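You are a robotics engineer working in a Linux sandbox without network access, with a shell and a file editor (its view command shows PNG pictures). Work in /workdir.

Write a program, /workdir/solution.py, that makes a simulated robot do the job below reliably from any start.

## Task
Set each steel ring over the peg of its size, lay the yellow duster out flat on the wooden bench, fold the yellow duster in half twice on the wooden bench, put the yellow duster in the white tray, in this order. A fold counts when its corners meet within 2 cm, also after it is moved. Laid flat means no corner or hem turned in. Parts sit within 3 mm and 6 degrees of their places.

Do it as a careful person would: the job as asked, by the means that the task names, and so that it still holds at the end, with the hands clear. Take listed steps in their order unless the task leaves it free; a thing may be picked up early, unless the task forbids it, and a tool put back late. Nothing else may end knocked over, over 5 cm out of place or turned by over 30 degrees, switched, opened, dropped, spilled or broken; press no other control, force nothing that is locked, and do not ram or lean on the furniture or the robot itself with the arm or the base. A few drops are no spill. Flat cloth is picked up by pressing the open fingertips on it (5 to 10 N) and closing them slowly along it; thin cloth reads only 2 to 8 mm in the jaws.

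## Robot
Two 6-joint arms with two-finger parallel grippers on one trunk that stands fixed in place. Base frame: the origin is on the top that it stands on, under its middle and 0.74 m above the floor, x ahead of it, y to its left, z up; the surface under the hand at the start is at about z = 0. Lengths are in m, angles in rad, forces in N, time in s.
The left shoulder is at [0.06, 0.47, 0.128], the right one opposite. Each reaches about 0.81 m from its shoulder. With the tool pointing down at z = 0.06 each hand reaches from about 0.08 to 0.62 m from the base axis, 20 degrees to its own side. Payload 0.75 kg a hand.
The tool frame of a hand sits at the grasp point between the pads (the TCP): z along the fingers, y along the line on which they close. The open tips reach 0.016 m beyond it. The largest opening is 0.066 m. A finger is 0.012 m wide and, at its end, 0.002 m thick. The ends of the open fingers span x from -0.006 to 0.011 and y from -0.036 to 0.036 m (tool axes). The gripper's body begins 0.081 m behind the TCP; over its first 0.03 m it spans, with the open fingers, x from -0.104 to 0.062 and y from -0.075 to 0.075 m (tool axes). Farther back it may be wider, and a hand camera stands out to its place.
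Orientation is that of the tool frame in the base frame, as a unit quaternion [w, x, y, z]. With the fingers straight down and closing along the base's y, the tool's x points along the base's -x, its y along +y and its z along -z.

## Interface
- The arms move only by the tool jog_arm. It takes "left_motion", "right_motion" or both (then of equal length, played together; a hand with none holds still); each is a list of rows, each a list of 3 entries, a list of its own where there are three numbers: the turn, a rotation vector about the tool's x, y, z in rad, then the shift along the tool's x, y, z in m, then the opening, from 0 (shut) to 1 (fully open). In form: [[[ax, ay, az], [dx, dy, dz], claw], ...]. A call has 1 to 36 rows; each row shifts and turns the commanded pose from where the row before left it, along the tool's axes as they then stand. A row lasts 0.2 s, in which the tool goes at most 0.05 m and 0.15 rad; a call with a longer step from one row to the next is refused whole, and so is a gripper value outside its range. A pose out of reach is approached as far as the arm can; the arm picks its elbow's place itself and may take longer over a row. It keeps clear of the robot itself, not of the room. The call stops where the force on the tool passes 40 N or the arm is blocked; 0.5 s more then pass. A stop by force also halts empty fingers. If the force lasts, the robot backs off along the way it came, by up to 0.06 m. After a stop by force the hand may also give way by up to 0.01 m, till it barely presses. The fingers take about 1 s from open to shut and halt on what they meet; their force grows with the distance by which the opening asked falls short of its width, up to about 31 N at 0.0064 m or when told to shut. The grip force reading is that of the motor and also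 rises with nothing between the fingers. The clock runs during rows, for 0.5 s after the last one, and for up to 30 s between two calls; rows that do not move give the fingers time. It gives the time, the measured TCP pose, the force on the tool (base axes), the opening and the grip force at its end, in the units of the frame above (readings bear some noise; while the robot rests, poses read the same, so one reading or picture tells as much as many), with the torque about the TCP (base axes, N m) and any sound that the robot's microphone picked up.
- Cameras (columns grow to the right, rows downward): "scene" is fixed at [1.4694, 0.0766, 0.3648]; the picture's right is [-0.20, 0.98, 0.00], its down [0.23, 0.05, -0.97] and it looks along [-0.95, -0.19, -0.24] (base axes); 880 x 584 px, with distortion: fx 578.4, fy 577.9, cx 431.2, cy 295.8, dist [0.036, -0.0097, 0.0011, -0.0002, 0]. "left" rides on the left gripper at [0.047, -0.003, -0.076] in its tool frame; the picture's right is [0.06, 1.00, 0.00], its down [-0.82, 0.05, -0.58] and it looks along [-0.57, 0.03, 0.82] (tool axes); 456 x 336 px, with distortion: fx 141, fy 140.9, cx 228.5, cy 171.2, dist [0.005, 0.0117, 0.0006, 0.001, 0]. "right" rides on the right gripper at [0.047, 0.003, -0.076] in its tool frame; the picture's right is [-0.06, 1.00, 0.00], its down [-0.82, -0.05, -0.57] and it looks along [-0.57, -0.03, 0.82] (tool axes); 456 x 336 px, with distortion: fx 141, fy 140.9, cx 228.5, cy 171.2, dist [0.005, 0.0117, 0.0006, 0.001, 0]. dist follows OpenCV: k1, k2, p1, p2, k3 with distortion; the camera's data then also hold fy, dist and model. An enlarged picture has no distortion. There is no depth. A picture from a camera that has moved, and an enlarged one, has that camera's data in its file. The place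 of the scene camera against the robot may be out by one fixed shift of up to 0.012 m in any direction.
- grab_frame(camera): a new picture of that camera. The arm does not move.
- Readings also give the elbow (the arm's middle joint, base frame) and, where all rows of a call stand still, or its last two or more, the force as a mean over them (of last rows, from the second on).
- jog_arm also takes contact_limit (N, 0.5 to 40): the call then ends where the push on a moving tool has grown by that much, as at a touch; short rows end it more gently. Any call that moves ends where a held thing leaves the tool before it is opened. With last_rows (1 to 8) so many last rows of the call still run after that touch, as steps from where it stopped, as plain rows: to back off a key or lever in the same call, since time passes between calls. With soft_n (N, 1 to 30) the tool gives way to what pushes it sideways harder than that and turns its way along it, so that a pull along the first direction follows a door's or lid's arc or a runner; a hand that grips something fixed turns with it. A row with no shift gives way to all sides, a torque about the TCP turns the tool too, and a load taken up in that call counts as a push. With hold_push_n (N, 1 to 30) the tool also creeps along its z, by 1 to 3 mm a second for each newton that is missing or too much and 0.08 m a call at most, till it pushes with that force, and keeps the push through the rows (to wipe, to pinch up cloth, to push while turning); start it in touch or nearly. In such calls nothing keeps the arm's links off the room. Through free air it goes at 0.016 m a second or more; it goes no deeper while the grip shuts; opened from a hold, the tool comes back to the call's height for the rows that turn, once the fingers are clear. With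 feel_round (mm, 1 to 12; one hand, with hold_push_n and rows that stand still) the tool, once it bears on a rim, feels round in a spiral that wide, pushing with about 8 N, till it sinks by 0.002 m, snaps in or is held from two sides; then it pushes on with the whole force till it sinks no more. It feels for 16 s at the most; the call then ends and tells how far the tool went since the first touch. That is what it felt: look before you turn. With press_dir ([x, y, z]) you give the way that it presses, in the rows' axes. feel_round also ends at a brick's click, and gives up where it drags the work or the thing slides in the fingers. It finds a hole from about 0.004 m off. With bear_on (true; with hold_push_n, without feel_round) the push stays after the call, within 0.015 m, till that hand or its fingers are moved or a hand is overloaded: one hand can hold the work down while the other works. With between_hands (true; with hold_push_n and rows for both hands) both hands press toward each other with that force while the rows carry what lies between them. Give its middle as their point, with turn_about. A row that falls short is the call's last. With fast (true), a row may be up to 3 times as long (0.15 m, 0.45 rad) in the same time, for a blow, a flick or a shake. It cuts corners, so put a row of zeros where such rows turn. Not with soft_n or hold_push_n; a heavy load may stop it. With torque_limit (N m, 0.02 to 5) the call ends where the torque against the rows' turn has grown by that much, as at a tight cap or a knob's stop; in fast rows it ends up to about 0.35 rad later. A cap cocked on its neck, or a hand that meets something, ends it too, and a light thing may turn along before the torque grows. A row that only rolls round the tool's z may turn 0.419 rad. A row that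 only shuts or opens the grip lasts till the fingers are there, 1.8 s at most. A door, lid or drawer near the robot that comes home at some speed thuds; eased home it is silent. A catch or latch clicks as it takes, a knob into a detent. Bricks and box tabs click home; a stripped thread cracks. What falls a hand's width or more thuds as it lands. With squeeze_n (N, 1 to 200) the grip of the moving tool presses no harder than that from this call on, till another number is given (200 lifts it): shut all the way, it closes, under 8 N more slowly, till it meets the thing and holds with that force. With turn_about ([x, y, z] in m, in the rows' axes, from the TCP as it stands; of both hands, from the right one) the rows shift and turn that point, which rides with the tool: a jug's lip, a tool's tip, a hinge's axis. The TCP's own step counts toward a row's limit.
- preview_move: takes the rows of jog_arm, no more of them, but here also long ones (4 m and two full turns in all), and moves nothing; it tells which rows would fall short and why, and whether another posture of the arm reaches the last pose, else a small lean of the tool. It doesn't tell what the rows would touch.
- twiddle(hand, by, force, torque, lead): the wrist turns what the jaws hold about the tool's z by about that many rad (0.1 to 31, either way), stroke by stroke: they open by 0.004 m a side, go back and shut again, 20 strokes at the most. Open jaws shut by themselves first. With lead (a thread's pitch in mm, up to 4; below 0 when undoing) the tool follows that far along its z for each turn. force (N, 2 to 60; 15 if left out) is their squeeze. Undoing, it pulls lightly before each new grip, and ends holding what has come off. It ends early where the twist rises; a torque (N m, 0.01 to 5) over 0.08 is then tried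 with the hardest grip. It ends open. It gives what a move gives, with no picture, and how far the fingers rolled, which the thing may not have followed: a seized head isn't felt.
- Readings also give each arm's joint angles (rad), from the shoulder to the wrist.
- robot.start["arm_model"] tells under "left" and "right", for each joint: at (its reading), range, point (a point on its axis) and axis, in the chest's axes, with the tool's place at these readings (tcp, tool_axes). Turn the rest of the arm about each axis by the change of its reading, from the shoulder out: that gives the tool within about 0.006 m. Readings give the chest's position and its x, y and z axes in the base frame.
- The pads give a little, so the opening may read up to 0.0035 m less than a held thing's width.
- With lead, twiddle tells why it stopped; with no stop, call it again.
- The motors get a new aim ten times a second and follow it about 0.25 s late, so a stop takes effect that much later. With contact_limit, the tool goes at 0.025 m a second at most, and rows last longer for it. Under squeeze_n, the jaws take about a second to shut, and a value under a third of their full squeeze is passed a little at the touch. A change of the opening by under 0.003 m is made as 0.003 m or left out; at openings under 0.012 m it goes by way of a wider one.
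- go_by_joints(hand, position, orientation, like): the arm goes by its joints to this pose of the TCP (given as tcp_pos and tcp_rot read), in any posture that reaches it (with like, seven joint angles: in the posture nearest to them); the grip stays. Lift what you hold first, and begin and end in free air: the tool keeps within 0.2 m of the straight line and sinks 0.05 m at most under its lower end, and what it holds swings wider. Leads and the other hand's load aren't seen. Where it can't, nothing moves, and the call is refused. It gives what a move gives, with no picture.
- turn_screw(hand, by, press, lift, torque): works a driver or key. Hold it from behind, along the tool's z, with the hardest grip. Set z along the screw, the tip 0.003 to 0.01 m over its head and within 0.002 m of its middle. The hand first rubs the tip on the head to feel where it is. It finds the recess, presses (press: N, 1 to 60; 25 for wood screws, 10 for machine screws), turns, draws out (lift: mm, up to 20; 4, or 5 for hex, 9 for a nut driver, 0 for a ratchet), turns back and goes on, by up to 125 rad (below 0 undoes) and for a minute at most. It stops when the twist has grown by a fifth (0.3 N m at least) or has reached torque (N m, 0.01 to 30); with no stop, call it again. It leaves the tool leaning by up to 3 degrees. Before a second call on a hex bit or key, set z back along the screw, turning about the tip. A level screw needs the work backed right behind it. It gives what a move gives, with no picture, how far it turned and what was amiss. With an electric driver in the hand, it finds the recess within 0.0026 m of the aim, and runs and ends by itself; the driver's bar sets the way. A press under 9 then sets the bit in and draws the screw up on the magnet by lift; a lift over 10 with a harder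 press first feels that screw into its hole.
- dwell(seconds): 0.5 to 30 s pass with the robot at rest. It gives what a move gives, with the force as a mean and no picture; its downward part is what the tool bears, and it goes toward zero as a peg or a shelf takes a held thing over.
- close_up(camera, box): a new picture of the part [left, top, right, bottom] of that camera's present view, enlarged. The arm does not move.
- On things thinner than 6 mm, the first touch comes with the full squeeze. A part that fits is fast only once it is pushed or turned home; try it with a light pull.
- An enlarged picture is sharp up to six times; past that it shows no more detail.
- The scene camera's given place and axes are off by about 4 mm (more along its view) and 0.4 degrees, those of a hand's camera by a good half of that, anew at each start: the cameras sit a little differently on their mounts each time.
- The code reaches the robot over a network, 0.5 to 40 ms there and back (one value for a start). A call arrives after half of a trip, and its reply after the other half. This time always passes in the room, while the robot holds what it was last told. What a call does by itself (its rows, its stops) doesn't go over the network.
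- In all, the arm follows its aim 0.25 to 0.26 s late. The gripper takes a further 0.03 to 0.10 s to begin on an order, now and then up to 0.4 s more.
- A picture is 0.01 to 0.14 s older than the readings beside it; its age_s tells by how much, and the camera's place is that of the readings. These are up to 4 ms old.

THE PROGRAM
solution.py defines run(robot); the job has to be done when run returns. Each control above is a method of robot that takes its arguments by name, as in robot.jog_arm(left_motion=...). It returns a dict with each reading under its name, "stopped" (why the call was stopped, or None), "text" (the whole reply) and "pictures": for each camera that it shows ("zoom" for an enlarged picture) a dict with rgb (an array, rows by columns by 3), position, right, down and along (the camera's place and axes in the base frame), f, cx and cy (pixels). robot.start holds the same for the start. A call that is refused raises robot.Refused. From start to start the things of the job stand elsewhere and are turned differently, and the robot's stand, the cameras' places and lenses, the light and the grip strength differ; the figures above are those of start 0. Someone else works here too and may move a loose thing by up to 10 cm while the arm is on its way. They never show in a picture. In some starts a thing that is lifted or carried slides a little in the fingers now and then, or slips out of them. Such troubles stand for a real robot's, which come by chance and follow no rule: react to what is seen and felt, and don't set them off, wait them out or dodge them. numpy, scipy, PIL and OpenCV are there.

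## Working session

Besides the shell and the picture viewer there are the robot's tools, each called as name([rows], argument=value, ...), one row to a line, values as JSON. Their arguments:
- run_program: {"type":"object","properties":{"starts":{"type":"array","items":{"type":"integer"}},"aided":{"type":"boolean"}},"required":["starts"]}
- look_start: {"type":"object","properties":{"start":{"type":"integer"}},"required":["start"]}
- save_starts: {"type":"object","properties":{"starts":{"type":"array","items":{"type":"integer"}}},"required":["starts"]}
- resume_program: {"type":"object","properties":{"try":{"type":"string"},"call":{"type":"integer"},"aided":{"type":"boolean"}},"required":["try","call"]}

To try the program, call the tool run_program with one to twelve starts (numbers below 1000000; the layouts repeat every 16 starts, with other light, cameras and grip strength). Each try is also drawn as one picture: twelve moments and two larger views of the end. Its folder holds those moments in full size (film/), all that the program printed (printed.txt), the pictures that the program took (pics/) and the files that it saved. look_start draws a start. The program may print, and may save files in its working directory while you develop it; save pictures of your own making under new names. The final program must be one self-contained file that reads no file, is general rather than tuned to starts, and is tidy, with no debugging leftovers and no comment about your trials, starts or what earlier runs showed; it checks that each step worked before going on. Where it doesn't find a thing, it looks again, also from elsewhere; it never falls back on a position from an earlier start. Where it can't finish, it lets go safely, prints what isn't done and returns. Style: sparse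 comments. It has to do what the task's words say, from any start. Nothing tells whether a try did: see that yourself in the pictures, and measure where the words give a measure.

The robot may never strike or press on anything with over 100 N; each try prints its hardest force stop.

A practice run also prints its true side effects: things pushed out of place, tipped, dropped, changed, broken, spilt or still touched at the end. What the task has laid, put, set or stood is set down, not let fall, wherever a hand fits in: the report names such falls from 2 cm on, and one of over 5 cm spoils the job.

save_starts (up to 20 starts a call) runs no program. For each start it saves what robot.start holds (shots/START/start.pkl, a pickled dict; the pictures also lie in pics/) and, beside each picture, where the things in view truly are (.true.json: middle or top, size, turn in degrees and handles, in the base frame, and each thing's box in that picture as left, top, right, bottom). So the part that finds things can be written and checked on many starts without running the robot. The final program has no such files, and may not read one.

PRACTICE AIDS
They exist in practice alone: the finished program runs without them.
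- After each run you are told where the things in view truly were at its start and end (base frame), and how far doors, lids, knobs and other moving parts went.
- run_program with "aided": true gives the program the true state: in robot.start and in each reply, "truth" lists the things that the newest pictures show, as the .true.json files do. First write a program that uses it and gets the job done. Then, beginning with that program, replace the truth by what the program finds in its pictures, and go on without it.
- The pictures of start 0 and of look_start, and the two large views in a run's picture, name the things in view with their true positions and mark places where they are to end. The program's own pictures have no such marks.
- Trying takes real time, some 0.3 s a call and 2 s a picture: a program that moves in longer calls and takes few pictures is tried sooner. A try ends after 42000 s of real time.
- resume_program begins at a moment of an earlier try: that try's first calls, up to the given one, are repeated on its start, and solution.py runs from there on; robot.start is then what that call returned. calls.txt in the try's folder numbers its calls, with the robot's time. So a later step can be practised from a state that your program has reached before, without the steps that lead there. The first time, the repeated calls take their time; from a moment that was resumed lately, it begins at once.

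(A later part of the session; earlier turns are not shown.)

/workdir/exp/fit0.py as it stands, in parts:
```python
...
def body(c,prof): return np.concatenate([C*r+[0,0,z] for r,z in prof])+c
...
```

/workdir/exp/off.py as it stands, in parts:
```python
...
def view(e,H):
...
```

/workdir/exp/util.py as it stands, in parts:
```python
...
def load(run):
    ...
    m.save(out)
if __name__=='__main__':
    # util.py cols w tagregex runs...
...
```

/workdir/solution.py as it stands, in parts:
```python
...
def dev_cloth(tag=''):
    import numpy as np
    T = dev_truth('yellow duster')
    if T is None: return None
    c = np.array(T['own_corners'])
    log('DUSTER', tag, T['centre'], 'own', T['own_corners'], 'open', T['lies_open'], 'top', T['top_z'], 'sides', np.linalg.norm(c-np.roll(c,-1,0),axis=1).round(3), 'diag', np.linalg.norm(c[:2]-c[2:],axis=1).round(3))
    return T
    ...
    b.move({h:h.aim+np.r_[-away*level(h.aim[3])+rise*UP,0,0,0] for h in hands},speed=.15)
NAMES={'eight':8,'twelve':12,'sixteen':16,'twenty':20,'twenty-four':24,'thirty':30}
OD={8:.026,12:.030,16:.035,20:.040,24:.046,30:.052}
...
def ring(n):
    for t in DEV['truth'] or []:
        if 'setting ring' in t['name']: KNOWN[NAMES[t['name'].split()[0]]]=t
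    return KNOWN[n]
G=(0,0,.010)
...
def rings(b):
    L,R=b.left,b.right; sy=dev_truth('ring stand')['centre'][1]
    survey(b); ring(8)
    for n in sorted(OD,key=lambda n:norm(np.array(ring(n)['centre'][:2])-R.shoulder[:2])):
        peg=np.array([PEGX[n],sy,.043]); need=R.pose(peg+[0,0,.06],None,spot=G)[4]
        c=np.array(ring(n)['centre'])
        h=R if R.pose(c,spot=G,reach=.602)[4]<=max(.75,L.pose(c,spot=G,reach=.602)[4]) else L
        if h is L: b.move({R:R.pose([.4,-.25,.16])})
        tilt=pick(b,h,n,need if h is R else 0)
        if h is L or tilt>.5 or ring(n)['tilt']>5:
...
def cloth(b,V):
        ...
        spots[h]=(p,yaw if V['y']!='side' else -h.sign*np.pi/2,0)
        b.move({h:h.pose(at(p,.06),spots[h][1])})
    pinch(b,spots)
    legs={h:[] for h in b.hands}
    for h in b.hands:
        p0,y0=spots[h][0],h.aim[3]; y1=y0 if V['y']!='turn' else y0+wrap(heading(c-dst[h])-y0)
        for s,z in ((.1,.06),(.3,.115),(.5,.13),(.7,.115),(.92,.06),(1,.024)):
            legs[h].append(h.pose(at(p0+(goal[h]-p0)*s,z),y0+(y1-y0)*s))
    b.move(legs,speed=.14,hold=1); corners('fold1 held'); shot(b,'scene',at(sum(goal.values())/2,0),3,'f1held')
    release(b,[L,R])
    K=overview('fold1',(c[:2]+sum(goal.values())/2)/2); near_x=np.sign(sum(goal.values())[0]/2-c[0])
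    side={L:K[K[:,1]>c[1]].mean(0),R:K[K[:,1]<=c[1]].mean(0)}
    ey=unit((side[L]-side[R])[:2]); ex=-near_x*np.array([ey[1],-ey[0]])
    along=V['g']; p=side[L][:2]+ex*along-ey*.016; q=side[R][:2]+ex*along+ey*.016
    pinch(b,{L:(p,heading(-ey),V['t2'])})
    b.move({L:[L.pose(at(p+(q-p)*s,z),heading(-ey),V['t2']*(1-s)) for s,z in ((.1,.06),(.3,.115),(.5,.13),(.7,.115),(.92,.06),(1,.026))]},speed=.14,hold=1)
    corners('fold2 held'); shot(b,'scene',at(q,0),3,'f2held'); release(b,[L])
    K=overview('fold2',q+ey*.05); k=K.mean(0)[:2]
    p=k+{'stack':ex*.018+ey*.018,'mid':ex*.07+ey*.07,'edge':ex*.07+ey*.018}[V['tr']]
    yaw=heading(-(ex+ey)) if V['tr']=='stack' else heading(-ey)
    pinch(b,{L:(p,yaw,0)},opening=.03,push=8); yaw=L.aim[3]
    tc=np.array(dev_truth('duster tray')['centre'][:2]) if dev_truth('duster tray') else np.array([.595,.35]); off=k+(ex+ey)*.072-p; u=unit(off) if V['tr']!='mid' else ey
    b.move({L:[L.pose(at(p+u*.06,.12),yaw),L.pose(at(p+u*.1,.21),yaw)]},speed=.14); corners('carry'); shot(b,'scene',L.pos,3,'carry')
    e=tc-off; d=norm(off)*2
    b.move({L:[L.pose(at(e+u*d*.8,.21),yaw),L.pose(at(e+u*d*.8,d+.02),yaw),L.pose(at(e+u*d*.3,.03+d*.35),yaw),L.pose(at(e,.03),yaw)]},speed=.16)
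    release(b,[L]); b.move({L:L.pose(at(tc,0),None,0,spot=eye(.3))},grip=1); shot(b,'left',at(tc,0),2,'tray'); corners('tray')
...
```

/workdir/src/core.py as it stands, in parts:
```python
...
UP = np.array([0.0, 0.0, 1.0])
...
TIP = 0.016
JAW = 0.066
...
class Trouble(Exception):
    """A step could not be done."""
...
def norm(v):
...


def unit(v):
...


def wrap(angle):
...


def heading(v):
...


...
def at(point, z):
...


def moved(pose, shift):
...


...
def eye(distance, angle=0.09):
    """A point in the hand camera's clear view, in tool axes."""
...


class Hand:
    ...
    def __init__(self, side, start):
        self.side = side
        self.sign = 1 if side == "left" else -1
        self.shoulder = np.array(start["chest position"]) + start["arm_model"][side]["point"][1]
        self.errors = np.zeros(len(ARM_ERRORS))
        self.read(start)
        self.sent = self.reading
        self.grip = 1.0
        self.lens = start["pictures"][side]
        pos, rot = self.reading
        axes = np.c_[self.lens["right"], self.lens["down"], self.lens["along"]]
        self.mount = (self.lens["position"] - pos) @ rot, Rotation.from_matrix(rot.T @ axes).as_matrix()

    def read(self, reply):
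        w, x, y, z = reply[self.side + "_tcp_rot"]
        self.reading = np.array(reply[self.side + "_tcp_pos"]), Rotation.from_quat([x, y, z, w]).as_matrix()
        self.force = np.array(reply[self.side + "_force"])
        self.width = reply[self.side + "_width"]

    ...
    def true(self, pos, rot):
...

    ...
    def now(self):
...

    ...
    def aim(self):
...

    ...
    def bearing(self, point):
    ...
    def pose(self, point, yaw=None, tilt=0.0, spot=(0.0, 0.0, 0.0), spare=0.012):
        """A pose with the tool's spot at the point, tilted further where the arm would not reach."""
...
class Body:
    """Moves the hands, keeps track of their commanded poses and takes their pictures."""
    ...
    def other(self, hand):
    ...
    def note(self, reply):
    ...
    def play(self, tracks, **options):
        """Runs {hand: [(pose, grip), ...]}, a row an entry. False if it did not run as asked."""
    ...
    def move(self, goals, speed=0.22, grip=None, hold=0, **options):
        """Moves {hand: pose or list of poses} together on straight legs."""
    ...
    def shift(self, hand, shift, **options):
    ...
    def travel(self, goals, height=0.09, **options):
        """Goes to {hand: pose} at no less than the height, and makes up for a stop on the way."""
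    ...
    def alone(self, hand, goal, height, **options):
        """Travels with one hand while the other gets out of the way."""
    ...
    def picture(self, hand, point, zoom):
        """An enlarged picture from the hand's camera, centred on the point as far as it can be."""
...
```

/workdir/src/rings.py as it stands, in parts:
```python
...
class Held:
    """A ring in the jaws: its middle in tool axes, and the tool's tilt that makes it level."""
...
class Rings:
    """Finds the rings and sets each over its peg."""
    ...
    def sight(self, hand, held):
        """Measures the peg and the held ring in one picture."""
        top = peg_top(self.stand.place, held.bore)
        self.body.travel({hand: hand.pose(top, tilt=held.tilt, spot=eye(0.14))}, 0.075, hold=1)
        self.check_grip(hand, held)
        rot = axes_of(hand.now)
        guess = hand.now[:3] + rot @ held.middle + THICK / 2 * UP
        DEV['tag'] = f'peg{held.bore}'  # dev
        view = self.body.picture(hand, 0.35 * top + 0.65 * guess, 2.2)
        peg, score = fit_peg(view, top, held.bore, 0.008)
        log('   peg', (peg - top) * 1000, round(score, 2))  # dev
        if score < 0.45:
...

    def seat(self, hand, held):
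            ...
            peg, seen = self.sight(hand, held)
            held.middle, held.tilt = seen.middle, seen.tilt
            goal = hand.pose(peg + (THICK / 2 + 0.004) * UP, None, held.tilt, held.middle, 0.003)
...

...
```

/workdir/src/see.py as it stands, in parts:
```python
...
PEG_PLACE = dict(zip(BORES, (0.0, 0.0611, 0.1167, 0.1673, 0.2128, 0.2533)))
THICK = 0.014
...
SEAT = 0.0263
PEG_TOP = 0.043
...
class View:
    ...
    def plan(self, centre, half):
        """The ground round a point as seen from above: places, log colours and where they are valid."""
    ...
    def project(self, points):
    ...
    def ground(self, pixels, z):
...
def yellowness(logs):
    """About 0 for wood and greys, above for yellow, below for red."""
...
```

View /tmp/a.png

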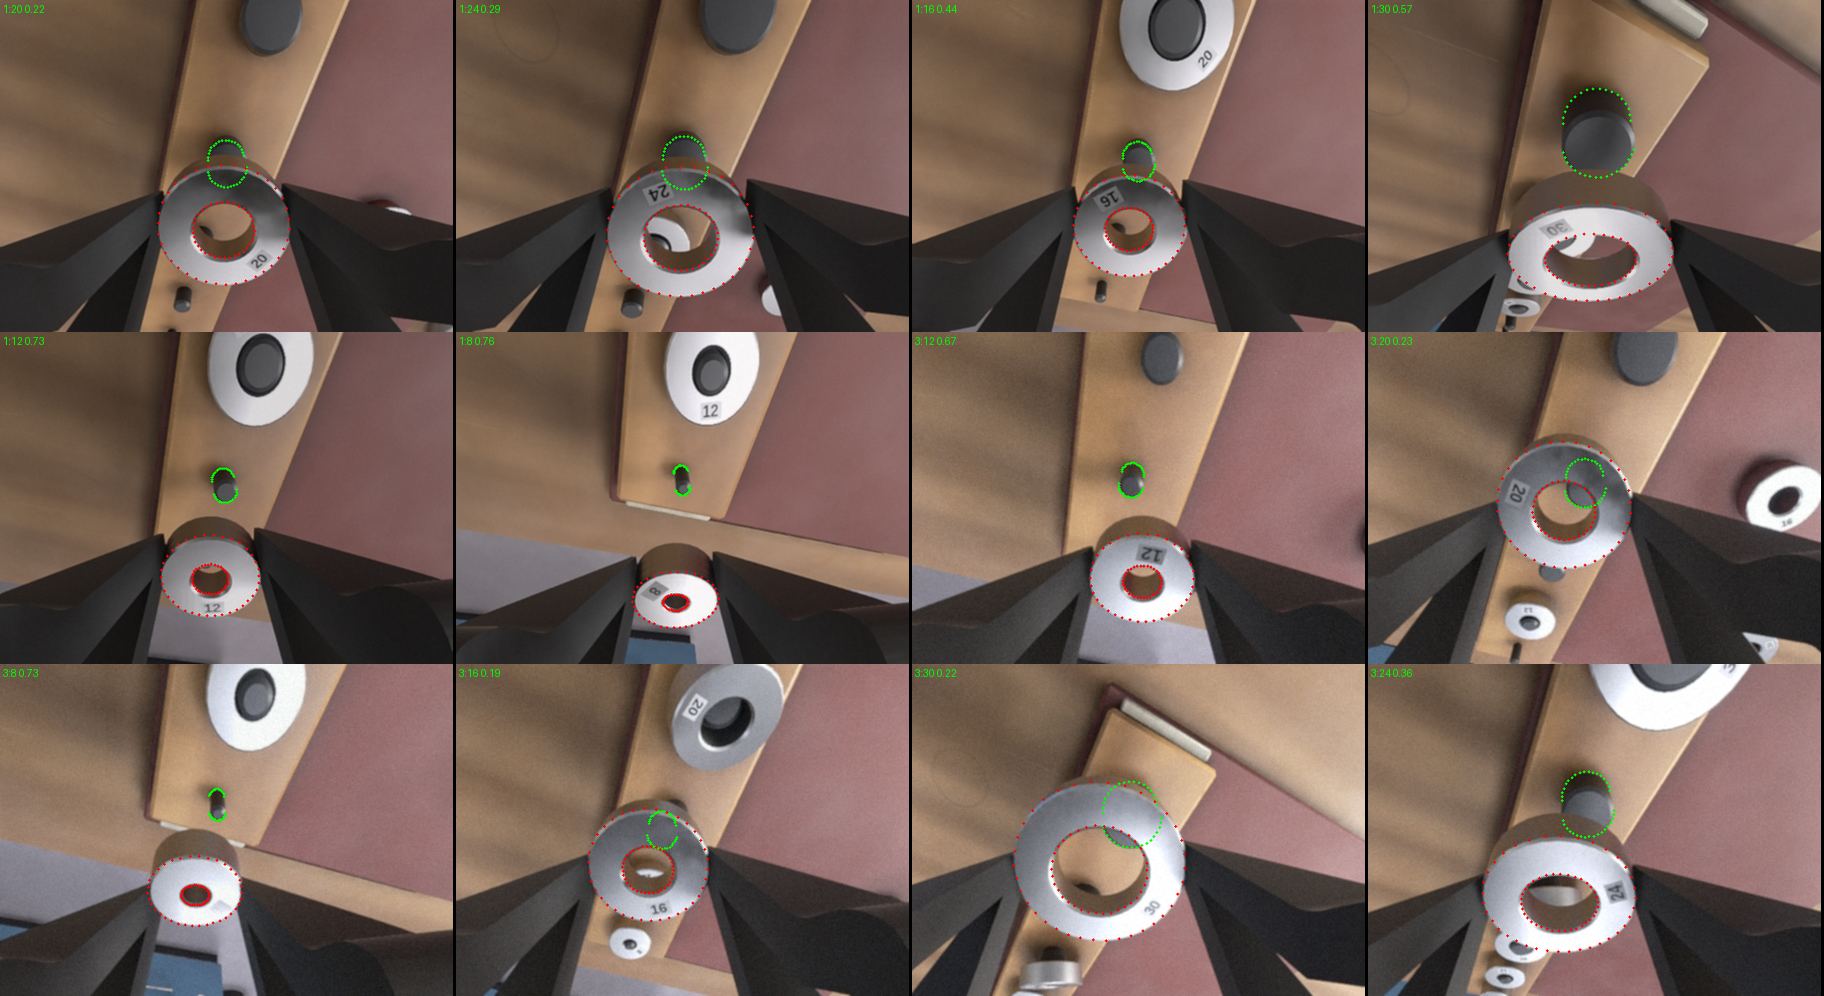

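```bash
cd /workdir; python3 - <<'E'
s=open('src/rings.py').read()
s=s.replace("spot=eye(0.14))}, 0.075, hold=1)","spot=eye(0.14, -0.02))}, 0.075, hold=1)")
s=s.replace("held.middle, held.tilt = seen.middle, seen.tilt","held.middle = seen.middle\n            held.tilt += (seen.tilt - held.tilt) * (1.0 if abs(seen.tilt - held.tilt) > 0.08 else 0.5)")
open('src/rings.py','w').write(s)
E
cat > src/dev.py <<'E'
import os, time, pickle, traceback
_LOG = open('log.txt', 'w', buffering=1)
_T0 = time.time()
DEV = {'truth': None, 'pics': 0, 't': 0, 'tag': '', 'n': 0}
START = int(os.getcwd().split('start')[-1].split('_')[0])
NAMES = {'eight': 8, 'twelve': 12, 'sixteen': 16, 'twenty': 20, 'twenty-four': 24, 'thirty': 30}
def log(*a):
    with np.printoptions(precision=4, suppress=True, linewidth=220):
        print(*a, file=_LOG)
def dev_note(body, r, rows=None, options=None):
    dev_merge(r); dt = r['time'] - DEV['t']; DEV['t'] = r['time']; DEV['n'] += 1
    extra = [l[:200] for l in r['text'].split('\n') if not l.startswith(('left_', 'right_', 'chest', 'time', 'left joints allow', 'right joints allow', 'stops so far', 'truth'))]
    s = f"  [{time.time()-_T0:.0f}s t={r['time']:.1f} #{DEV['n']}]"
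    for h in body.hands:
        if rows is None or h.side + '_motion' in rows:
            a = h.aim; e = (h.now - a) * 1000
            s += f" {h.side[0].upper()} {np.round(a,3).tolist()} e {np.round(e[:3],1).tolist()}{np.round(e[3:]).astype(int).tolist()} F {h.force.tolist()} w {h.width*1000:.1f}"
    log(s, *extra)
    with open('moves.pkl', 'ab') as f:
        pickle.dump(dict(r={k: v for k, v in r.items() if k not in ('pictures', 'truth')}, sent={h.side: h.sent for h in body.hands}, rows=rows, options=options), f)
def dev_truth(name):
    T = [t for t in (DEV['truth'] or []) if name in t['name']]
    return T[0] if T else None
def dev_ring(bore):
    T = [t for t in (DEV['truth'] or []) if 'setting ring' in t['name'] and NAMES[t['name'].split()[0]] == bore]
    return T[0] if T else None
def dev_peg(bore):
    T = dev_truth('ring stand')
    return None if T is None else at(T['centre'], PEG_TOP) + [PEG_PLACE[bore] - 0.12, 0, 0]
def dev_cloth(tag=''):
    T = dev_truth('yellow duster')
    if T is None: return None
    c = np.array(T['own_corners'])
    log('DUSTER', tag, 'open', T['lies_open'], 'top', T['top_z'], 'own', T['own_corners'], 'sides', np.linalg.norm(c-np.roll(c,-1,0),axis=1).round(3), 'diag', np.linalg.norm(c[:2]-c[2:],axis=1).round(3))
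    return T
def dev_pic(reply, name, box, body):
    p = list(reply['pictures'].values())[0]
    dev_merge(reply); DEV['n'] += 1
    e = dict(cam=name, box=box, tag=DEV['tag'], pic=dict(p, rgb=None), truth=reply.get('truth'), t=reply.get('time'), n=DEV['pics'],
             read={k: v for k, v in reply.items() if k not in ('pictures', 'truth', 'text')}, png=cv2.imencode('.png', p['rgb'])[1].tobytes())
    if name != 'scene': e['errors'] = getattr(body, name).errors.copy()
    with open('log.pkl', 'ab') as f: pickle.dump(e, f)
    log('  pic', DEV['pics'], name, DEV['tag']); DEV['pics'] += 1
def dev_merge(r):
    DEV['truth'] = list({t['name']: t for t in (DEV['truth'] or []) + (r.get('truth') or [])}.values())
def dev_marks(R):
    log('MARKS stand', R.stand.place if R.stand else None, {b: (((m.place[:3] - dev_ring(b)['centre'] - [0, 0, .007]) * 1000).round().tolist() if dev_ring(b) else m.place[:3].round(3).tolist()) for b, m in R.loose.items()})
    for h in R.body.hands: log('   errors', h.side, (h.errors * 1000).round(1))
def dev_grasp(hand, ring, pose):
    T = dev_ring(ring.bore)
    log('GRASP', hand.side, ring.bore, ring.middle, 'tilt', round(np.degrees(ring.tilt)), 'swing', round(np.degrees(pose[3] - hand.bearing(pose))), 'tool', round(np.degrees(pose[4])), *([] if not T else ['err', ((ring.middle - T['centre']) * 1000).round(1), T['tilt']]))
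def dev_held(hand, held, ring, peg):
    T = dev_ring(ring.bore); P = dev_peg(ring.bore); seen = Held(hand, ring)
    log('HELD', ring.bore, 'score', round(ring.score, 2), 'was', (held.middle * 1000).round(1), round(np.degrees(held.tilt), 1), 'seen', (seen.middle * 1000).round(1), round(np.degrees(seen.tilt), 1), 'lean', np.degrees(ring.lean).round(1),
        *([] if not T or P is None else ['relerr', ((ring.middle - peg - T['centre'] + P) * 1000).round(1), 'ringz', round((ring.middle[2] - T['centre'][2]) * 1000, 1), 'tilt', T['tilt']]))
def dev_over(R, hand, held, peg):
    T = dev_ring(held.bore); P = dev_peg(held.bore)
    if T and P is not None: log('OVER', held.bore, ((T['centre'] - P) * 1000).round(1), T['tilt'])
def dev_placed(view, ring, peg):
    T = dev_ring(ring.bore); P = dev_peg(ring.bore)
    log('PLACED', ring.bore, 'score', round(ring.score, 2), 'off', ((view.ground(view.project(ring.top), SEAT + THICK) - peg) * 1000).round(1)[:2], 'z', round(ring.top[2] * 1000, 1), 'tilt', round(np.degrees(ring.tilt), 1), *([] if not T or P is None else ['true', ((T['centre'] - P) * 1000).round(1), T['tilt']]))
def dev_scene(body, P, zoom, tag):
    ref = body.robot.start['pictures']['scene']; q = (np.array(P) - ref['position']) @ np.array([ref['right'], ref['down'], ref['along']]).T
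    size = np.array(ref['rgb'].shape[1::-1]); c = np.clip(ref['f'] * q[:2] / q[2] + [ref['cx'], ref['cy']] - size / zoom / 2, 0, size - size / zoom)
    box = np.r_[c, c + size / zoom].astype(int).tolist(); DEV['tag'] = tag
    dev_pic(body.robot.close_up(camera='scene', box=box), 'scene', box, body)
E
cat > exp/e6.py <<'E'

OFF=np.zeros(3)
def corners(tag=''): return np.array(dev_cloth(tag)['own_corners'])+OFF
def shot(b,h,p,zoom,tag):
    DEV['tag']=tag; return b.picture(h,np.array(p,float),zoom)
def outline(view,centre,half):
    places,logs,valid=view.plan(at(centre,.002),half); hue=yellowness(logs); red=logs[...,0]-logs[...,1]
    wood=valid&(red>.08)&(abs(hue)<.2); hue=hue-(np.median(hue[wood]) if wood.any() else 0)
    m=cv2.morphologyEx(((hue>.15)&(red>-.08)&valid&(logs.max(2)>3.9)).astype(np.uint8),cv2.MORPH_OPEN,np.ones((2,2)))
    cs=cv2.findContours(m,cv2.RETR_EXTERNAL,cv2.CHAIN_APPROX_NONE)[0]
    if not cs: return None
    c=max(cs,key=cv2.contourArea)[:,0]; c=gaussian_filter1d(places[c[:,1],c[:,0],:2],1,axis=0,mode='wrap')
    c=np.r_[c,c[:1]]; s=np.r_[0,np.cumsum(norm(np.diff(c,axis=0)))]; t=np.arange(0,s[-1],.001); c=np.c_[np.interp(t,s,c[:,0]),np.interp(t,s,c[:,1])]
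    return c[::-1] if (c[:,0]*np.roll(c[:,1],-1)-c[:,1]*np.roll(c[:,0],-1)).sum()<0 else c
def tip_near(view,guess,rad=0.04):
    c=outline(view,guess,.12)
    if c is None: return None
    a,d=unit(np.roll(c,25,0)-c),unit(np.roll(c,-25,0)-c); ang=np.arctan2(d[:,0]*a[:,1]-d[:,1]*a[:,0],(a*d).sum(1))%(2*np.pi)
    i=(ang+(norm(c-guess[:2])/rad)**2).argmin()
    if ang[i]>2.4 or norm(c[i]-guess[:2])>rad: return None
    return c[i],unit(np.roll(c,40,0)-np.roll(c,5,0))[i],unit(np.roll(c,-40,0)-np.roll(c,-5,0))[i]
def rot2(v,a): return np.array([v[0]*np.cos(a)-v[1]*np.sin(a),v[0]*np.sin(a)+v[1]*np.cos(a)])
def take(b,h,k,u,tag,yaw=None):
    b.travel({h:h.pose(at(k[:2]+u*.02,0),yaw,spot=eye(.19,.2))},grip=JAW,hold=1)
    r=tip_near(shot(b,h,at(k[:2]+u*.02,0),2,tag),k); log('TIP',tag,k,u,r)
    return r or (k[:2],rot2(u,.78),rot2(u,-.78))
def fingers(kind,tip,a,d,o,along=None):
    """(moving finger, other finger, share of the way that the first makes)"""
    u=unit(a+d); half=np.arccos(np.clip(a@d,-1,1))/2
    if kind=='edge':
        e,f=(a,d) if a@along>d@along else (d,a); n=unit(f-e*(f@e)); p=tip+n*.009+e*(.005+.015/np.tan(max(2*half,.7)))
        return p,p+e*o,1.
    if kind=='hem':
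        e,f=(a,d) if a@along>d@along else (d,a); n=unit(f-e*(f@e)); p=tip+n*.009+e*(.03-o)
        return p,p+e*o,1.
    if kind=='bisect': return tip+u*.01,tip+u*(.01+o),1.
    p=tip+u*min(.055,(o/2+.002)/np.tan(min(half,1.2))+.004); n=rot2(u,np.pi/2)*o/2
    return p-n,p+n,.5
def pinch(b,spots,push=7,tilt=0.,tag=''):
    """spots: hand -> (p,q,share,preferred yaw)"""
    P={};O={};D={}
    for h,(p,q,s,y) in spots.items():
        yaw=heading(q-p)+np.pi/2
        if np.cos(yaw-y)<0: yaw+=np.pi
        if abs(wrap(yaw-h.bearing(p)))>2.7: yaw+=np.pi
        P[h]=h.pose(at((p+q)/2,0),yaw,tilt,spot=(0,0,TIP),spare=.005); O[h]=norm(q-p); D[h]=at(q-p,0)*(s-.5)
    o=min(JAW,max(O.values()))
    b.travel({h:moved(p,.035*UP) for h,p in P.items()},.05,grip=o)
    b.move({h:moved(p,.008*UP)+(h.aim-h.now)*[.6,.6,.6,0,1,1] for h,p in P.items()},speed=.12)
    b.move({h:moved(p,.001*UP)+(h.aim-h.now) for h,p in P.items()})
    n=int(o/.0045); before={h:h.now for h in P}
    tr={h:[(moved(h.aim,D[h]*s-.0001*i*UP),(1-s)*o/JAW) for i,s in enumerate([0]*4+list(np.arange(1,n+1)/n)+[1,1])] for h in P}
    sent={h:h.sent for h in P}
    try: b.play(tr,hold_push_n=push)
    except b.robot.Refused as e:
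        log('REFUSED',e)
        for h in P: h.sent=sent[h]
        for h in P: b.play({h:tr[h]},hold_push_n=push)
    for h in P:
        h.sent=(at(h.sent[0],h.reading[0][2]-.004),h.sent[1])
    z={h:h.now[2] for h in P}; w={h:h.width for h in P}
    b.move({h:moved(h.aim,.025*UP) for h in P},speed=.1)
    for h in P: log('PINCH',tag,h.side,'o',round(o*1000),'tipz',round((z[h]-TIP)*1000,1),'w',round(w[h]*1000,1),round(h.width*1000,1),'OK' if h.width>.0003 else 'FAIL')
    return {h:(h.width>.0003,D[h],o) for h in P}
def grab(b,h,k,u,tag,kind,o,yaw=None,along=None):
    for t in range(3):
        tip,a,d=take(b,h,k,u,tag,yaw); p,q,s=fingers(kind,tip,a,d,o,along)
        r=pinch(b,{h:(p,q,s,h.bearing(p) if yaw is None else yaw)},tag=f'{tag} {kind}')[h]
        if r[0]: return r+(tip,)
        o=min(JAW,o+.011); K=corners('retry'); k=K[norm(K-at(tip,0)).argmin()]; kind=kind if t==0 else 'across'
    raise Trouble('no pinch')
def release(b,G,mode,rise=.08):
    """G: hand -> (shift when opening, opening)"""
    o=max(g[1] for g in G.values())
    b.move({h:moved(h.aim,(TIP+(.004 if mode=='plain' else -.001)-h.now[2])*UP) for h in G},speed=.06)
    if mode=='plain': b.move({h:h.aim for h in G},grip=.025)
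    else: b.play({h:[(moved(h.aim,G[h][0]*s),s*o/JAW) for s in list(np.arange(1,8)/7)+[1]] for h in G})
    b.move({h:moved(h.aim,rise*UP) for h in G},speed=.12)
def cloth(b,V,stand):
    L,R=b.left,b.right; yc=stand[1]+.37; o=V['o']; Y=np.array([0,1.]); XN=.16
    def P(h,x,y,z,yaw=None,t=0): return h.pose(np.array([x,y,z]),yaw,t,spare=.005)
    def go(*legs,**k): return b.move({L:[l[0] for l in legs],R:[l[1] for l in legs]},**k)
    def overview(tag,c):
        b.travel({L:L.pose(at(c,0),-np.pi/2,.3,spot=eye(.44,.15)),R:P(R,.27,-.3,.22)},grip=JAW)
        shot(b,L,at(c,0),1.8,tag); dev_scene(b,at(c,0),3,tag); return corners(tag)
    dev_scene(b,[.5,.1,0],2,'start'); T=dev_cloth('start'); c=np.array(T['centre']); K=corners(); k=K[2]; u=unit((c-k)[:2]); X=.24
    b.alone(L,L.pose(at(c,0),None,0,spot=eye(.3)),.15,grip=JAW); shot(b,L,c,2,'pile')
    grab(b,L,k,u,'q','across',o)
    b.move({L:[P(L,c[0]-.08,c[1],.2),P(L,X+.03,yc-.09,.42,t=.9)]},hold=1)
    K=corners('hang1'); low=L.now[2]-K[:,2].min()
    b.move({L:[P(L,X+.02,yc-.19,low+.01,t=1.1),P(L,X+.02,yc-.07,low-.04,t=.8),P(L,X,yc+.07,low*.5,t=.5),P(L,X,yc-.12+low*.97,.05,t=.3)]},speed=.18)
    K=corners('drag1'); k=K[norm(K-L.now[:3]).argmax()]; u=unit((L.now[:3]-k)[:2])
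    grab(b,R,k,u,'a','across',o,heading(u))
    D=min(.37,norm((L.now-R.now)[:3])+.005); log('D',D)
    def pair(x,z,y0,d,t=.4,a=np.pi/4,sk=0): return P(L,x+sk,y0+d,z,-a,t),P(R,x,y0,z,a,t)
    y0=yc-.12; a=1.2
    go(pair(.27,.1,y0,D-.02,a=a),pair(.42,.29,y0,D,a=a),hold=1); corners('both')
    go(pair(.42,.22,y0,D,a=a),pair(.30,.14,y0,D,a=a),pair(.18,.05,y0,D,a=a,sk=.02),pair(.14,.03,y0,D,a=a,t=.2,sk=.04),speed=.16)
    release(b,{L:(np.zeros(3),o)},'plain',.12); K=corners('lay1')
    b.move({L:L.pose(np.array([.29,yc+.03,0]),-np.pi/2,.3,spot=eye(.42,.15))},grip=JAW); shot(b,L,[.29,yc+.03,0],1.8,'lay1')
    ia=norm(K-R.now[:3]).argmin(); ib=max(((ia+1)%4,(ia+3)%4),key=lambda i:K[i,0]); log('IB',ia,ib,K[:,0].argmax(),norm(K-K[ib]))
    u=unit((unit(K[ia]-K[ib])+unit(K[(ia+2)%4]-K[ib]))[:2]); e=unit((K[ia]-K[ib])[:2])
    cw=u[0]*e[1]-u[1]*e[0]; log('cw',cw)
    r=grab(b,L,K[ib],u,'b',V['kb'],o,None,e); held=L.aim
    # the hands' yaws once the edge runs along y: the turn that takes e to -y
    yl=L.bearing([.3,yc+.1])+wrap(held[3]+(-np.pi/2-heading(e))-L.bearing([.3,yc+.1])); log('yl',yl)
    if abs(yl-L.bearing([.3,yc+.1]))>2.6: yl=L.bearing([.3,yc+.1])+np.clip(yl-L.bearing([.3,yc+.1]),-2.6,2.6)
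    K=corners('got b'); W=.285-norm((K[ia]-R.now[:3])[:2])*.7-r[2]*.35-(r[2]+.005 if V['kb']=='edge' else r[2]*.35+norm((K[ib]-L.now[:3])[:2])*.7)+.005; W=max(W,.19); log('W',W)
    def lay(W,yl,yr,G,tag,shake):
        def two(x,z,w=W,t=0): return P(L,x,yc+w/2,z,yl,t*np.sign(np.cos(yl+.9))),P(R,x,yc-w/2,z,yr,t*np.sign(np.cos(yr-.9)))
        go((moved(L.aim,.08*UP),moved(R.aim,.08*UP)),two(.3,.2),two(.40,.31,t=.5),hold=1); corners(tag+' hang'); dev_scene(b,[.42,yc,.17],1.8,tag+'hang')
        if shake:
            b.play({h:[(moved(h.aim,[dx,0,dz]),0) for dx,dz in ((-.08,0),(-.08,0),(0,0),(0,0),(-.08,0),(-.08,0),(0,0),(0,0),(0,0))] for h in b.hands},fast=True); corners('shaken')
        go(two(.47,.28,t=.5),two(.37,.2,t=.3),two(XN+.07,.07),two(XN+.012,.03),speed=V['v'])
        dev_scene(b,[.25,yc,0],3,tag+'held'); corners(tag+' held')
        release(b,G,V['rel']); return overview(tag,[.3,yc])
    K=lay(W,yl,np.pi/4,{L:(at(Y,0)*r[2]*.5*(V['kb']=='edge'),r[2]),R:(np.zeros(3),o)},'flat',V['shake'])
    def sort(K):
        i=np.argsort(K[:,0]); n,f=K[i[:2]],K[i[2:]]
        return {L:n[n[:,1].argmax()],R:n[n[:,1].argmin()]},{L:f[f[:,1].argmax()],R:f[f[:,1].argmin()]}
    def both(src,kind,o,tag):
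        """pinches two corners; gives hand -> (shift, opening, tcp - tip)"""
        c=corners().mean(0); G={}
        for h in b.hands:
            g=b.other(h); b.travel({g:P(g,src[g][0],src[g][1]+g.sign*.12,.16)}) if g not in G and abs(g.aim[1]-yc)<.2 else 0
            u=unit((c-src[h])[:2]); tip,a,d=take(b,h,src[h],u,tag); G[h]=(tip,fingers(kind,tip,a,d,o,unit((src[g]-src[h])[:2])))
            b.travel({h:h.pose(at(tip+h.sign*Y*.03,.07))})
        r=pinch(b,{h:G[h][1]+(h.bearing(G[h][0])*.3,) for h in b.hands},tag=f'{tag} {kind}')
        for h in b.hands:
            if not r[h][0]:
                K=corners(); k=K[norm(K-src[h]).argmin()]; x=grab(b,h,k,unit((c-k)[:2]),tag,'edge' if kind=='hem' else kind,min(JAW,o+.011),h.bearing(k)*.3,-h.sign*Y); r[h]=x[:3]; G[h]=(x[3],)
        return {h:(-r[h][1],r[h][2],h.now[:2]-G[h][0]) for h in b.hands}
    if dev_cloth()['lies_open']<.93:
        near,far=sort(K); G=both(near,'across',o,'re'); W=max(.19,.285-sum(abs(g[2][1])+g[1]*.35 for g in G.values())+.005); log('W',W)
        K=lay(W,L.aim[3],R.aim[3],G,'flat2',not V['shake'])
        if dev_cloth()['lies_open']<.85: return
    near,far=sort(K); c=K.mean(0); G=both(far,V['kf'],min(o,.046) if V['kf']!='across' else o,'f1'); legs={}; ex=unit((far[L]+far[R]-near[L]-near[R])[:2])
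    for h in b.hands:
        p0=h.aim; off=G[h][2]; q=near[h][:2]+off-2*ex*(off@ex); log('fold to',q)
        legs[h]=[P(h,*(p0[:2]+(q-p0[:2])*s),z,p0[3],V['t']*s*np.sign(np.cos(p0[3]))) for s,z in ((.1,.07),(.3,.115),(.5,.13),(.7,.115),(.92,.065),(1,.03))]
    b.move(legs,speed=.14,hold=1); b.move({h:legs[h][-1]+(h.aim-h.now)*[1,1,0,0,0,0] for h in b.hands}); corners('fold1 held'); dev_scene(b,at(near[L]/2+near[R]/2,0),3,'f1held')
    release(b,G,V['rel'])
    K=overview('fold1',c[:2]-ex*.07); ey=rot2(ex,np.pi/2); i=np.argsort(K[:,:2]@ey); rt,lf=K[i[:2]].mean(0)[:2],K[i[2:]].mean(0)[:2]
    if max(norm(K[i[0]]-K[i[1]]),norm(K[i[2]]-K[i[3]]))>.07: return
    for t in range(3):
        o2=min(JAW,o+.011*t); m=rt+ex*(o2/2+V['g'])+ey*(.011+.006*t); r=pinch(b,{L:(m-ex*o2/2,m+ex*o2/2,.5,-np.pi/2)},tag='f2')[L]
        if r[0]: break
    p0=L.aim; q=lf+ex*(o2/2+V['g'])-ey*(.011+.006*t)
    b.move({L:[P(L,*(p0[:2]+(q-p0[:2])*s),z,p0[3],V['t']*s) for s,z in ((.1,.07),(.3,.115),(.5,.13),(.7,.115),(.92,.065),(1,.034))]},speed=.14,hold=1)
    corners('fold2 held'); dev_scene(b,at(q,0),3,'f2held'); release(b,{L:(np.zeros(3),o2)},V['rel'])
    K=overview('fold2',lf+ex*.07-ey*.07); k=np.median(K,0)[:2]; dg=unit(ex-ey); n=rot2(dg,np.pi/2); mid=k+(ex-ey)*.072
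    p,q={'stack':(k+dg*.036-n*.027,k+dg*.036+n*.027),'straddle':(k+dg*.024-n*.033,k+dg*.024+n*.033),'edge':(k+ex*.04-ey*.012,k+ex*.1-ey*.012),
         'scoop':(k+ex*.07+ey*.015,k+ex*.07-ey*.045),'spine':(k+ex*.07-ey*.16,k+ex*.07-ey*.1),'mid':(mid-ex*.033,mid+ex*.033)}[V['tr']]
    pinch(b,{L:(p,q,.5,L.bearing(p))},push=9,tag='tr '+V['tr']); yaw=L.aim[3]; p=L.now[:2]; off=mid-p; u=unit(off) if V['tr']!='mid' else -ey; d=max(.08,norm(off)*2)
    tc=np.array(dev_truth('duster tray')['centre'][:2])+OFF[:2]
    b.move({L:[P(L,*(p+u*d*.3),.03+d*.55,yaw),P(L,*(p+u*d*.6),d+.05,yaw)]},speed=.14,hold=1); corners('carry'); dev_scene(b,L.now[:3]-.07*UP,3,'carry')
    e=tc-off
    b.move({L:[P(L,*(e+u*d*.9),d+.05,yaw),P(L,*(e+u*d*.9),d+.005,yaw),P(L,*(e+u*d*.35),.03+d*.4,yaw),P(L,*e,.036,yaw)]},speed=.16)
    b.move({L:L.aim},grip=.04); b.shift(L,.08*UP); b.move({L:L.pose(at(tc,0),None,0,spot=eye(.3))},grip=JAW); shot(b,L,at(tc,0),2,'tray'); corners('tray')
def run(robot):
    b=Body(robot); DEV['truth']=robot.start.get('truth'); i=ORDER.index(START)
    V=dict(o=(.036,.044,.054,.066)[i%4],kb=('across','edge')[i//2%2 if i%4<3 else 0],shake=i%3==0,v=(.12,.22)[i//2%2],rel=('plain','spread')[(i+i//4)%2],kf=('edge','across','hem')[i//4],t=(0,.5)[i//3%2],g=(.05,.008)[i//2%2],tr=('stack','straddle','edge','scoop','spine','mid')[i%6]); log('V',V)
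    rings=Rings(b)
    def sync():
        for h in b.hands:
            pos,rot=h.sent; q=Rotation.from_matrix(rot).as_quat(); log('sync',h.now-h.aim)
            r=b.note(robot.go_by_joints(hand=h.side,position=pos.tolist(),orientation=[q[3],*q[:3]])); dev_note(b,r)
    def rest():
        log('SEATED',rings.seated); OFF[:2]=(rings.stand.place[:3]-dev_peg(30))[:2]; log('OFF',OFF); b.travel({h:h.pose(np.array([.27,.3*h.sign,.22])) for h in b.hands}); sync()
    for f in (rings.run,rest,lambda:cloth(b,V,rings.stand.place)):
        try: f()
        except Exception: log(traceback.format_exc()); print(traceback.format_exc()[-200:])
ORDER=[16,17,18,19,20,21,22,23,24,25,27,28]
E
cat src/core.py src/dev.py src/see.py src/rings.py exp/e6.py > solution.py
cat > exp/mock.py <<'E'
"""Kinematic stand-in with a crude renderer for smoke tests: python3 exp/mock.py START"""
import sys, os, pickle, json, numpy as np, importlib.util, cv2
from scipy.spatial.transform import Rotation as Rot
class Refused(Exception): pass
NM={'eight':8,'twelve':12,'sixteen':16,'twenty':20,'twenty-four':24,'thirty':30}
OD=dict(zip((30,24,20,16,12,8),(.0534,.0473,.0423,.0373,.0322,.0272))); PP=dict(zip((30,24,20,16,12,8),(0,.0611,.1167,.1673,.2128,.2533)))
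class Robot:
    Refused=Refused
    def __init__(s,n):
        s.start=pickle.load(open(f'/workdir/shots/{n%16}/start.pkl','rb')); T={}
        for c in ('scene','left','right'):
            d=json.load(open(f'/workdir/shots/{n%16}/pics/000_{c}.true.json'))
            for t in (d if isinstance(d,list) else d.get('things',d)): T[t['name']]=t
        T.setdefault('ring stand',dict(name='ring stand',centre=[.53,-.3,.02]))
        s.start['truth']=list(T.values()); s.t=0; s.calls=0; s.pics=0; s.T=T
        s.rings={NM[t['name'].split()[0]]:t for t in T.values() if 'setting ring' in t['name']}; s.sy=[t for t in T.values() if 'ring stand' in t['name']][0]['centre'][1]
        s.p={h:np.array(s.start[h+'_tcp_pos']) for h in('left','right')}; s.R={}; s.w={h:.066 for h in s.p}; s.held={}; s.m={}
        for h in s.p:
            w,x,y,z=s.start[h+'_tcp_rot']; R=s.R[h]=Rot.from_quat([x,y,z,w]).as_matrix(); c=s.start['pictures'][h]
            s.m[h]=((c['position']-s.p[h])@R,R.T@np.c_[c['right'],c['down'],c['along']])
        s.cloth=np.array([t for t in T.values() if 'yellow duster' in t['name']][0]['own_corners'])
    def reply(s,**k):
        r={a:b for a,b in s.start.items() if a!='pictures'}; r.update(time=s.t,stopped=None,text='',pictures={})
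        for h in s.p:
            q=Rot.from_matrix(s.R[h]).as_quat(); r[h+'_tcp_pos']=s.p[h].tolist(); r[h+'_tcp_rot']=[q[3],*q[:3]]; r[h+'_width']=max(s.w[h],OD[s.held[h][0]]-.001 if h in s.held else .002)
        r.update(k); s.calls+=1; return r
    def jog_arm(s,left_motion=None,right_motion=None,**o):
        if left_motion and right_motion: assert len(left_motion)==len(right_motion)
        k=3 if o.get('fast') else 1; json.dumps([left_motion,right_motion,o])
        for h,m in (('left',left_motion),('right',right_motion)):
            if not m: continue
            assert 1<=len(m)<=36; n=len(m)
            for a,d,g in m:
                assert np.linalg.norm(d)<=.05*k and 0<=g<=1 and np.linalg.norm(a)<=.15*k,(a,d,g)
                s.p[h]=s.p[h]+s.R[h]@d; s.R[h]=s.R[h]@Rot.from_rotvec(a).as_matrix(); s.w[h]=g*.066
                w=s.p[h]-.2*s.R[h][:,2]-[.06,.47 if h=='left' else -.47,.128]
                if np.linalg.norm(w)>.607: print('FAR',h,s.p[h].round(3),np.linalg.norm(w).round(3),round(s.t,1))
                if h in s.held:
                    b,l=s.held[h]; c=s.p[h]+s.R[h]@l
                    if s.w[h]>OD[b]: del s.held[h]; c[2]=.0333 if c[2]>.025 else .007
                    s.rings[b]['centre']=c.tolist()
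                else:
                    for b,t in s.rings.items():
                        l=(t['centre']-s.p[h])@s.R[h]
                        if s.w[h]<OD[b] and np.linalg.norm(l-[0,0,.01])<.012: s.held[h]=(b,l)
        s.t+=n*.2+.5; return s.reply()
    def go_by_joints(s,**k): json.dumps(k); return s.reply()
    def dwell(s,seconds): s.t+=seconds; return s.reply()
    def close_up(s,camera,box):
        c=s.start['pictures'][camera]; H,W=c['rgb'].shape[:2]; assert 0<=box[0]<box[2]<=W and 0<=box[1]<box[3]<=H,box
        s.pics+=1
        if camera=='scene': return s.reply(pictures={'zoom':c})
        k=W/(box[2]-box[0]); f=c['f']*k; m=(np.array([c['cx'],c['cy']])-box[:2])*k; pos=s.p[camera]+s.R[camera]@s.m[camera][0]; R=s.R[camera]@s.m[camera][1]
        im=np.zeros((H,W,3),np.uint8); im[:]=(180,135,95); a=np.linspace(0,6.283,48); C=np.c_[np.cos(a),np.sin(a),0*a]
        def poly(P,col,hull=False):
            q=(np.array(P)-pos)@R
            if q[:,2].min()<.02: return
            u=((f*q[:,:2]/q[:,2:]+m)*16).astype(np.int32); cv2.fillPoly(im,[cv2.convexHull(u) if hull else u],col,cv2.LINE_AA,4)
        for x in np.arange(.365,.69,.033): poly([[x,s.sy-.035,.01],[x+.034,s.sy-.035,.01],[x+.034,s.sy+.195,.01],[x,s.sy+.195,.01]],(130,75,78)); poly([[x,s.sy-.03,.026],[x+.034,s.sy-.03,.026],[x+.034,s.sy+.03,.026],[x,s.sy+.03,.026]],(200,140,85))
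        poly(s.cloth*[1,1,0],(215,185,50),True)
        for b in OD: p=np.array([.41+PP[b],s.sy,0]); r=b/2000-.0005; poly(np.r_[p+C*r+[0,0,.0263],p+C*r+[0,0,.0415]],(70,70,72),True)
        for b,t in sorted(s.rings.items(),key=lambda x:x[1]['centre'][2]):
            p=np.array(t['centre'])+[0,0,.007]; poly(p+C*(OD[b]/2-.0004),(225,225,228)); poly(p+C*(b/2000+.0004),(90,70,60))
        im=np.clip(im+np.random.normal(0,2,im.shape),0,255).astype(np.uint8)
        return s.reply(pictures={'zoom':dict(rgb=im,position=pos.tolist(),right=R[:,0],down=R[:,1],along=R[:,2],f=f,cx=m[0],cy=m[1])})
if __name__=='__main__':
    import time
    for n in map(int,sys.argv[1:]):
        d=f'/tmp/mock/000_start{n}'; os.system(f'rm -rf {d}'); os.makedirs(d); os.chdir(d); t0=time.time()
        sp=importlib.util.spec_from_file_location('sol','/workdir/solution.py'); m=importlib.util.module_from_spec(sp); sp.loader.exec_module(m)
        r=Robot(n); m.run(r); print(n,'time',round(r.t),'calls',r.calls,'pics',r.pics,'cpu',round(time.time()-t0),'rings',len(r.rings))
E
python3 exp/mock.py 16 17 25 28; grep -E "SEATED|MARKS" /tmp/mock/000_start17/log.txt | cut -c1-250
```

```text
FAR right [ 0.35  -0.033  0.23 ] 0.609 0
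FAR right [ 0.648 -0.192  0.072] 0.61 81.9
FAR right [ 0.652 -0.203  0.06 ] 0.609 82.8
FAR right [ 0.655 -0.214  0.048] 0.607 82.8
FAR right [ 0.655 -0.214  0.048] 0.607 82.8
FAR right [ 0.648 -0.192  0.077] 0.611 86.4
FAR left [0.581 0.054 0.062] 0.609 98.6
FAR left [0.573 0.046 0.05 ] 0.608 99.5
FAR left [0.581 0.054 0.063] 0.609 103.1
^^^^^^^^^^^
  File "/workdir/solution.py", line 151, in pose
    raise Trouble(f"the {self.side} hand does not reach {np.round(point, 2)}")
sol.Trouble: the right hand does not reach [0.56 0.15 0.  ]

16 time 150 calls 176 pics 55 cpu 15 rings 6
FAR right [ 0.612 -0.056  0.077] 0.609 70.5
^^^^^^^^^^^
  File "/workdir/solution.py", line 151, in pose
    raise Trouble(f"the {self.side} hand does not reach {np.round(point, 2)}")
sol.Trouble: the right hand does not reach [0.5  0.01 0.  ]

17 time 168 calls 190 pics 56 cpu 16 rings 6
FAR right [0.388 0.085 0.062] 0.61 59.6
FAR right [0.397 0.078 0.051] 0.609 60.5
FAR right [0.406 0.071 0.039] 0.608 60.5
FAR right [0.406 0.071 0.039] 0.608 60.5
FAR right [0.388 0.086 0.049] 0.607 64.1
FAR right [0.388 0.085 0.077] 0.613 64.1
Trying again: the 30 mm ring is not where it was
FAR right [ 0.535 -0.195  0.191] 0.608 156.6
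FAR right [ 0.535 -0.195  0.231] 0.626 156.6
FAR right [ 0.533 -0.209  0.237] 0.618 156.6
FAR right [ 0.531 -0.224  0.242] 0.61 156.6
FAR right [ 0.581 -0.194  0.077] 0.608 171.8
Trying again: the 30 mm ring was not gripped well
FAR right [ 0.581 -0.193  0.086] 0.61 172.7
FAR right [ 0.586 -0.196  0.061] 0.608 174.6
FAR right [ 0.586 -0.196  0.07 ] 0.61 180.4
Trying again: the 20 mm ring was not gripped well
FAR right [ 0.586 -0.196  0.086] 0.614 181.3
FAR right [ 0.586 -0.196  0.09 ] 0.609 181.3
FAR right [ 0.586 -0.195  0.061] 0.608 183.4
FAR right [ 0.586 -0.195  0.07 ] 0.61 189.2
Trying again: the 20 mm ring was not gripped well
FAR right [ 0.586 -0.195  0.086] 0.614 190.1
FAR right [ 0.586 -0.195  0.09 ] 0.609 190.1
FAR right [ 0.586 -0.195  0.061] 0.608 192.2
FAR right [ 0.586 -0.195  0.07 ] 0.61 198.0
Trying again: the 20 mm ring was not gripped well
FAR right [ 0.586 -0.195  0.086] 0.614 198.9
FAR right [ 0.586 -0.196  0.09 ] 0.609 198.9
FAR right [ 0.586 -0.195  0.061] 0.608 201.0
FAR right [ 0.586 -0.195  0.07 ] 0.61 206.8
Trying again: the 20 mm ring was not gripped well
FAR right [ 0.586 -0.195  0.086] 0.613 207.7
FAR right [ 0.586 -0.196  0.091] 0.609 207.7
FAR right [ 0.586 -0.195  0.062] 0.607 209.8
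FAR right [ 0.586 -0.195  0.071] 0.61 215.6
Trying again: the 20 mm ring was not gripped well
FAR right [ 0.586 -0.195  0.086] 0.613 216.5
FAR right [ 0.586 -0.196  0.091] 0.609 216.5
FAR right [ 0.586 -0.195  0.062] 0.607 218.6
FAR right [ 0.586 -0.195  0.071] 0.609 224.4
Trying again: the 20 mm ring was not gripped well
FAR right [ 0.586 -0.195  0.086] 0.613 225.3
FAR right [ 0.586 -0.196  0.091] 0.608 225.3
FAR right [ 0.586 -0.195  0.062] 0.607 227.4
FAR right [ 0.586 -0.195  0.071] 0.609 233.2
Trying again: the 20 mm ring was not gripped well
FAR right [ 0.586 -0.195  0.087] 0.613 234.1
FAR right [ 0.586 -0.196  0.091] 0.608 234.1
FAR right [ 0.586 -0.195  0.062] 0.607 236.2
FAR right [ 0.586 -0.195  0.071] 0.609 242.0
Trying again: the 20 mm ring was not gripped well
FAR right [ 0.586 -0.195  0.087] 0.613 242.9
FAR right [ 0.586 -0.196  0.091] 0.608 242.9
FAR right [ 0.586 -0.195  0.062] 0.607 245.0
FAR right [ 0.586 -0.195  0.071] 0.609 250.8
Trying again: the 20 mm ring was not gripped well
FAR right [ 0.586 -0.195  0.087] 0.613 251.7
FAR right [ 0.586 -0.196  0.091] 0.608 251.7
FAR right [ 0.586 -0.195  0.062] 0.607 253.8
FAR right [ 0.586 -0.195  0.071] 0.609 259.6
Trying again: the 20 mm ring was not gripped well
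FAR right [ 0.586 -0.195  0.087] 0.613 260.5
FAR right [ 0.585 -0.196  0.091] 0.608 260.5
FAR right [ 0.586 -0.195  0.062] 0.607 262.6
FAR right [ 0.586 -0.195  0.071] 0.609 268.4
Trying again: the 20 mm ring was not gripped well
FAR right [ 0.586 -0.195  0.092] 0.614 269.3
^^^^^^^^^^^
  File "/workdir/solution.py", line 151, in pose
    raise Trouble(f"the {self.side} hand does not reach {np.round(point, 2)}")
sol.Trouble: the right hand does not reach [0.47 0.13 0.  ]

25 time 292 calls 344 pics 113 cpu 40 rings 6
FAR right [ 0.582 -0.122  0.072] 0.61 66.8
FAR right [ 0.587 -0.132  0.061] 0.609 67.7
FAR right [ 0.592 -0.142  0.049] 0.607 67.7
FAR right [ 0.592 -0.142  0.049] 0.607 67.7
FAR right [ 0.582 -0.122  0.077] 0.611 71.3
FAR right [ 0.666 -0.126  0.078] 0.608 87.0
^^^^^^^^^^^
  File "/workdir/solution.py", line 151, in pose
    raise Trouble(f"the {self.side} hand does not reach {np.round(point, 2)}")
sol.Trouble: the right hand does not reach [0.61 0.12 0.  ]

28 time 153 calls 177 pics 56 cpu 16 rings 6
MARKS stand [ 0.4132 -0.3055  0.043  -0.0035] {30: [2.0, -12.0, 3.0], 20: [4.0, -5.0, -1.0], 16: [4.0, -7.0, 0.0], 8: [-0.0, -13.0, 5.0]}
MARKS stand [ 0.4096 -0.3016  0.043  -0.0021] {30: [-2.0, -7.0, 4.0], 20: [0.0, -2.0, 1.0], 16: [-0.0, -2.0, 0.0], 8: [-4.0, -8.0, 6.0], 24: [-1.0, -3.0, 2.0]}
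MARKS stand [ 0.4079 -0.3013  0.043   0.0022] {30: [-4.0, -4.0, 3.0], 20: [-2.0, -2.0, 1.0], 16: [-3.0, -2.0, 2.0], 8: [-7.0, -5.0, 5.0], 24: [-2.0, -2.0, 1.0], 12: [-8.0, -3.0, 6.0]}
MARKS stand [ 0.407  -0.301   0.043   0.0001] {30: [-4.0, -3.0, 2.0], 20: [-2.0, -2.0, 2.0], 16: [-3.0, -2.0, 2.0], 8: [-8.0, -5.0, 5.0], 24: [-3.0, -2.0, 2.0], 12: [-7.0, -2.0, 4.0]}
MARKS stand [ 0.4076 -0.2996  0.043  -0.0003] {30: [-4.0, -2.0, 2.0], 20: [-2.0, -0.0, 2.0], 16: [-3.0, -0.0, 2.0], 8: [-5.0, -2.0, 3.0], 24: [-2.0, -1.0, 2.0], 12: [-5.0, -0.0, 3.0]}
MARKS stand [ 0.4074 -0.2998  0.043  -0.0005] {30: [-4.0, -2.0, 2.0], 20: [-2.0, -1.0, 2.0], 16: [-3.0, -0.0, 2.0], 8: [-5.0, -2.0, 3.0], 24: [-2.0, -1.0, 2.0], 12: [-6.0, -0.0, 3.0]}
SEATED {8, 12, 16, 20, 24, 30}
```

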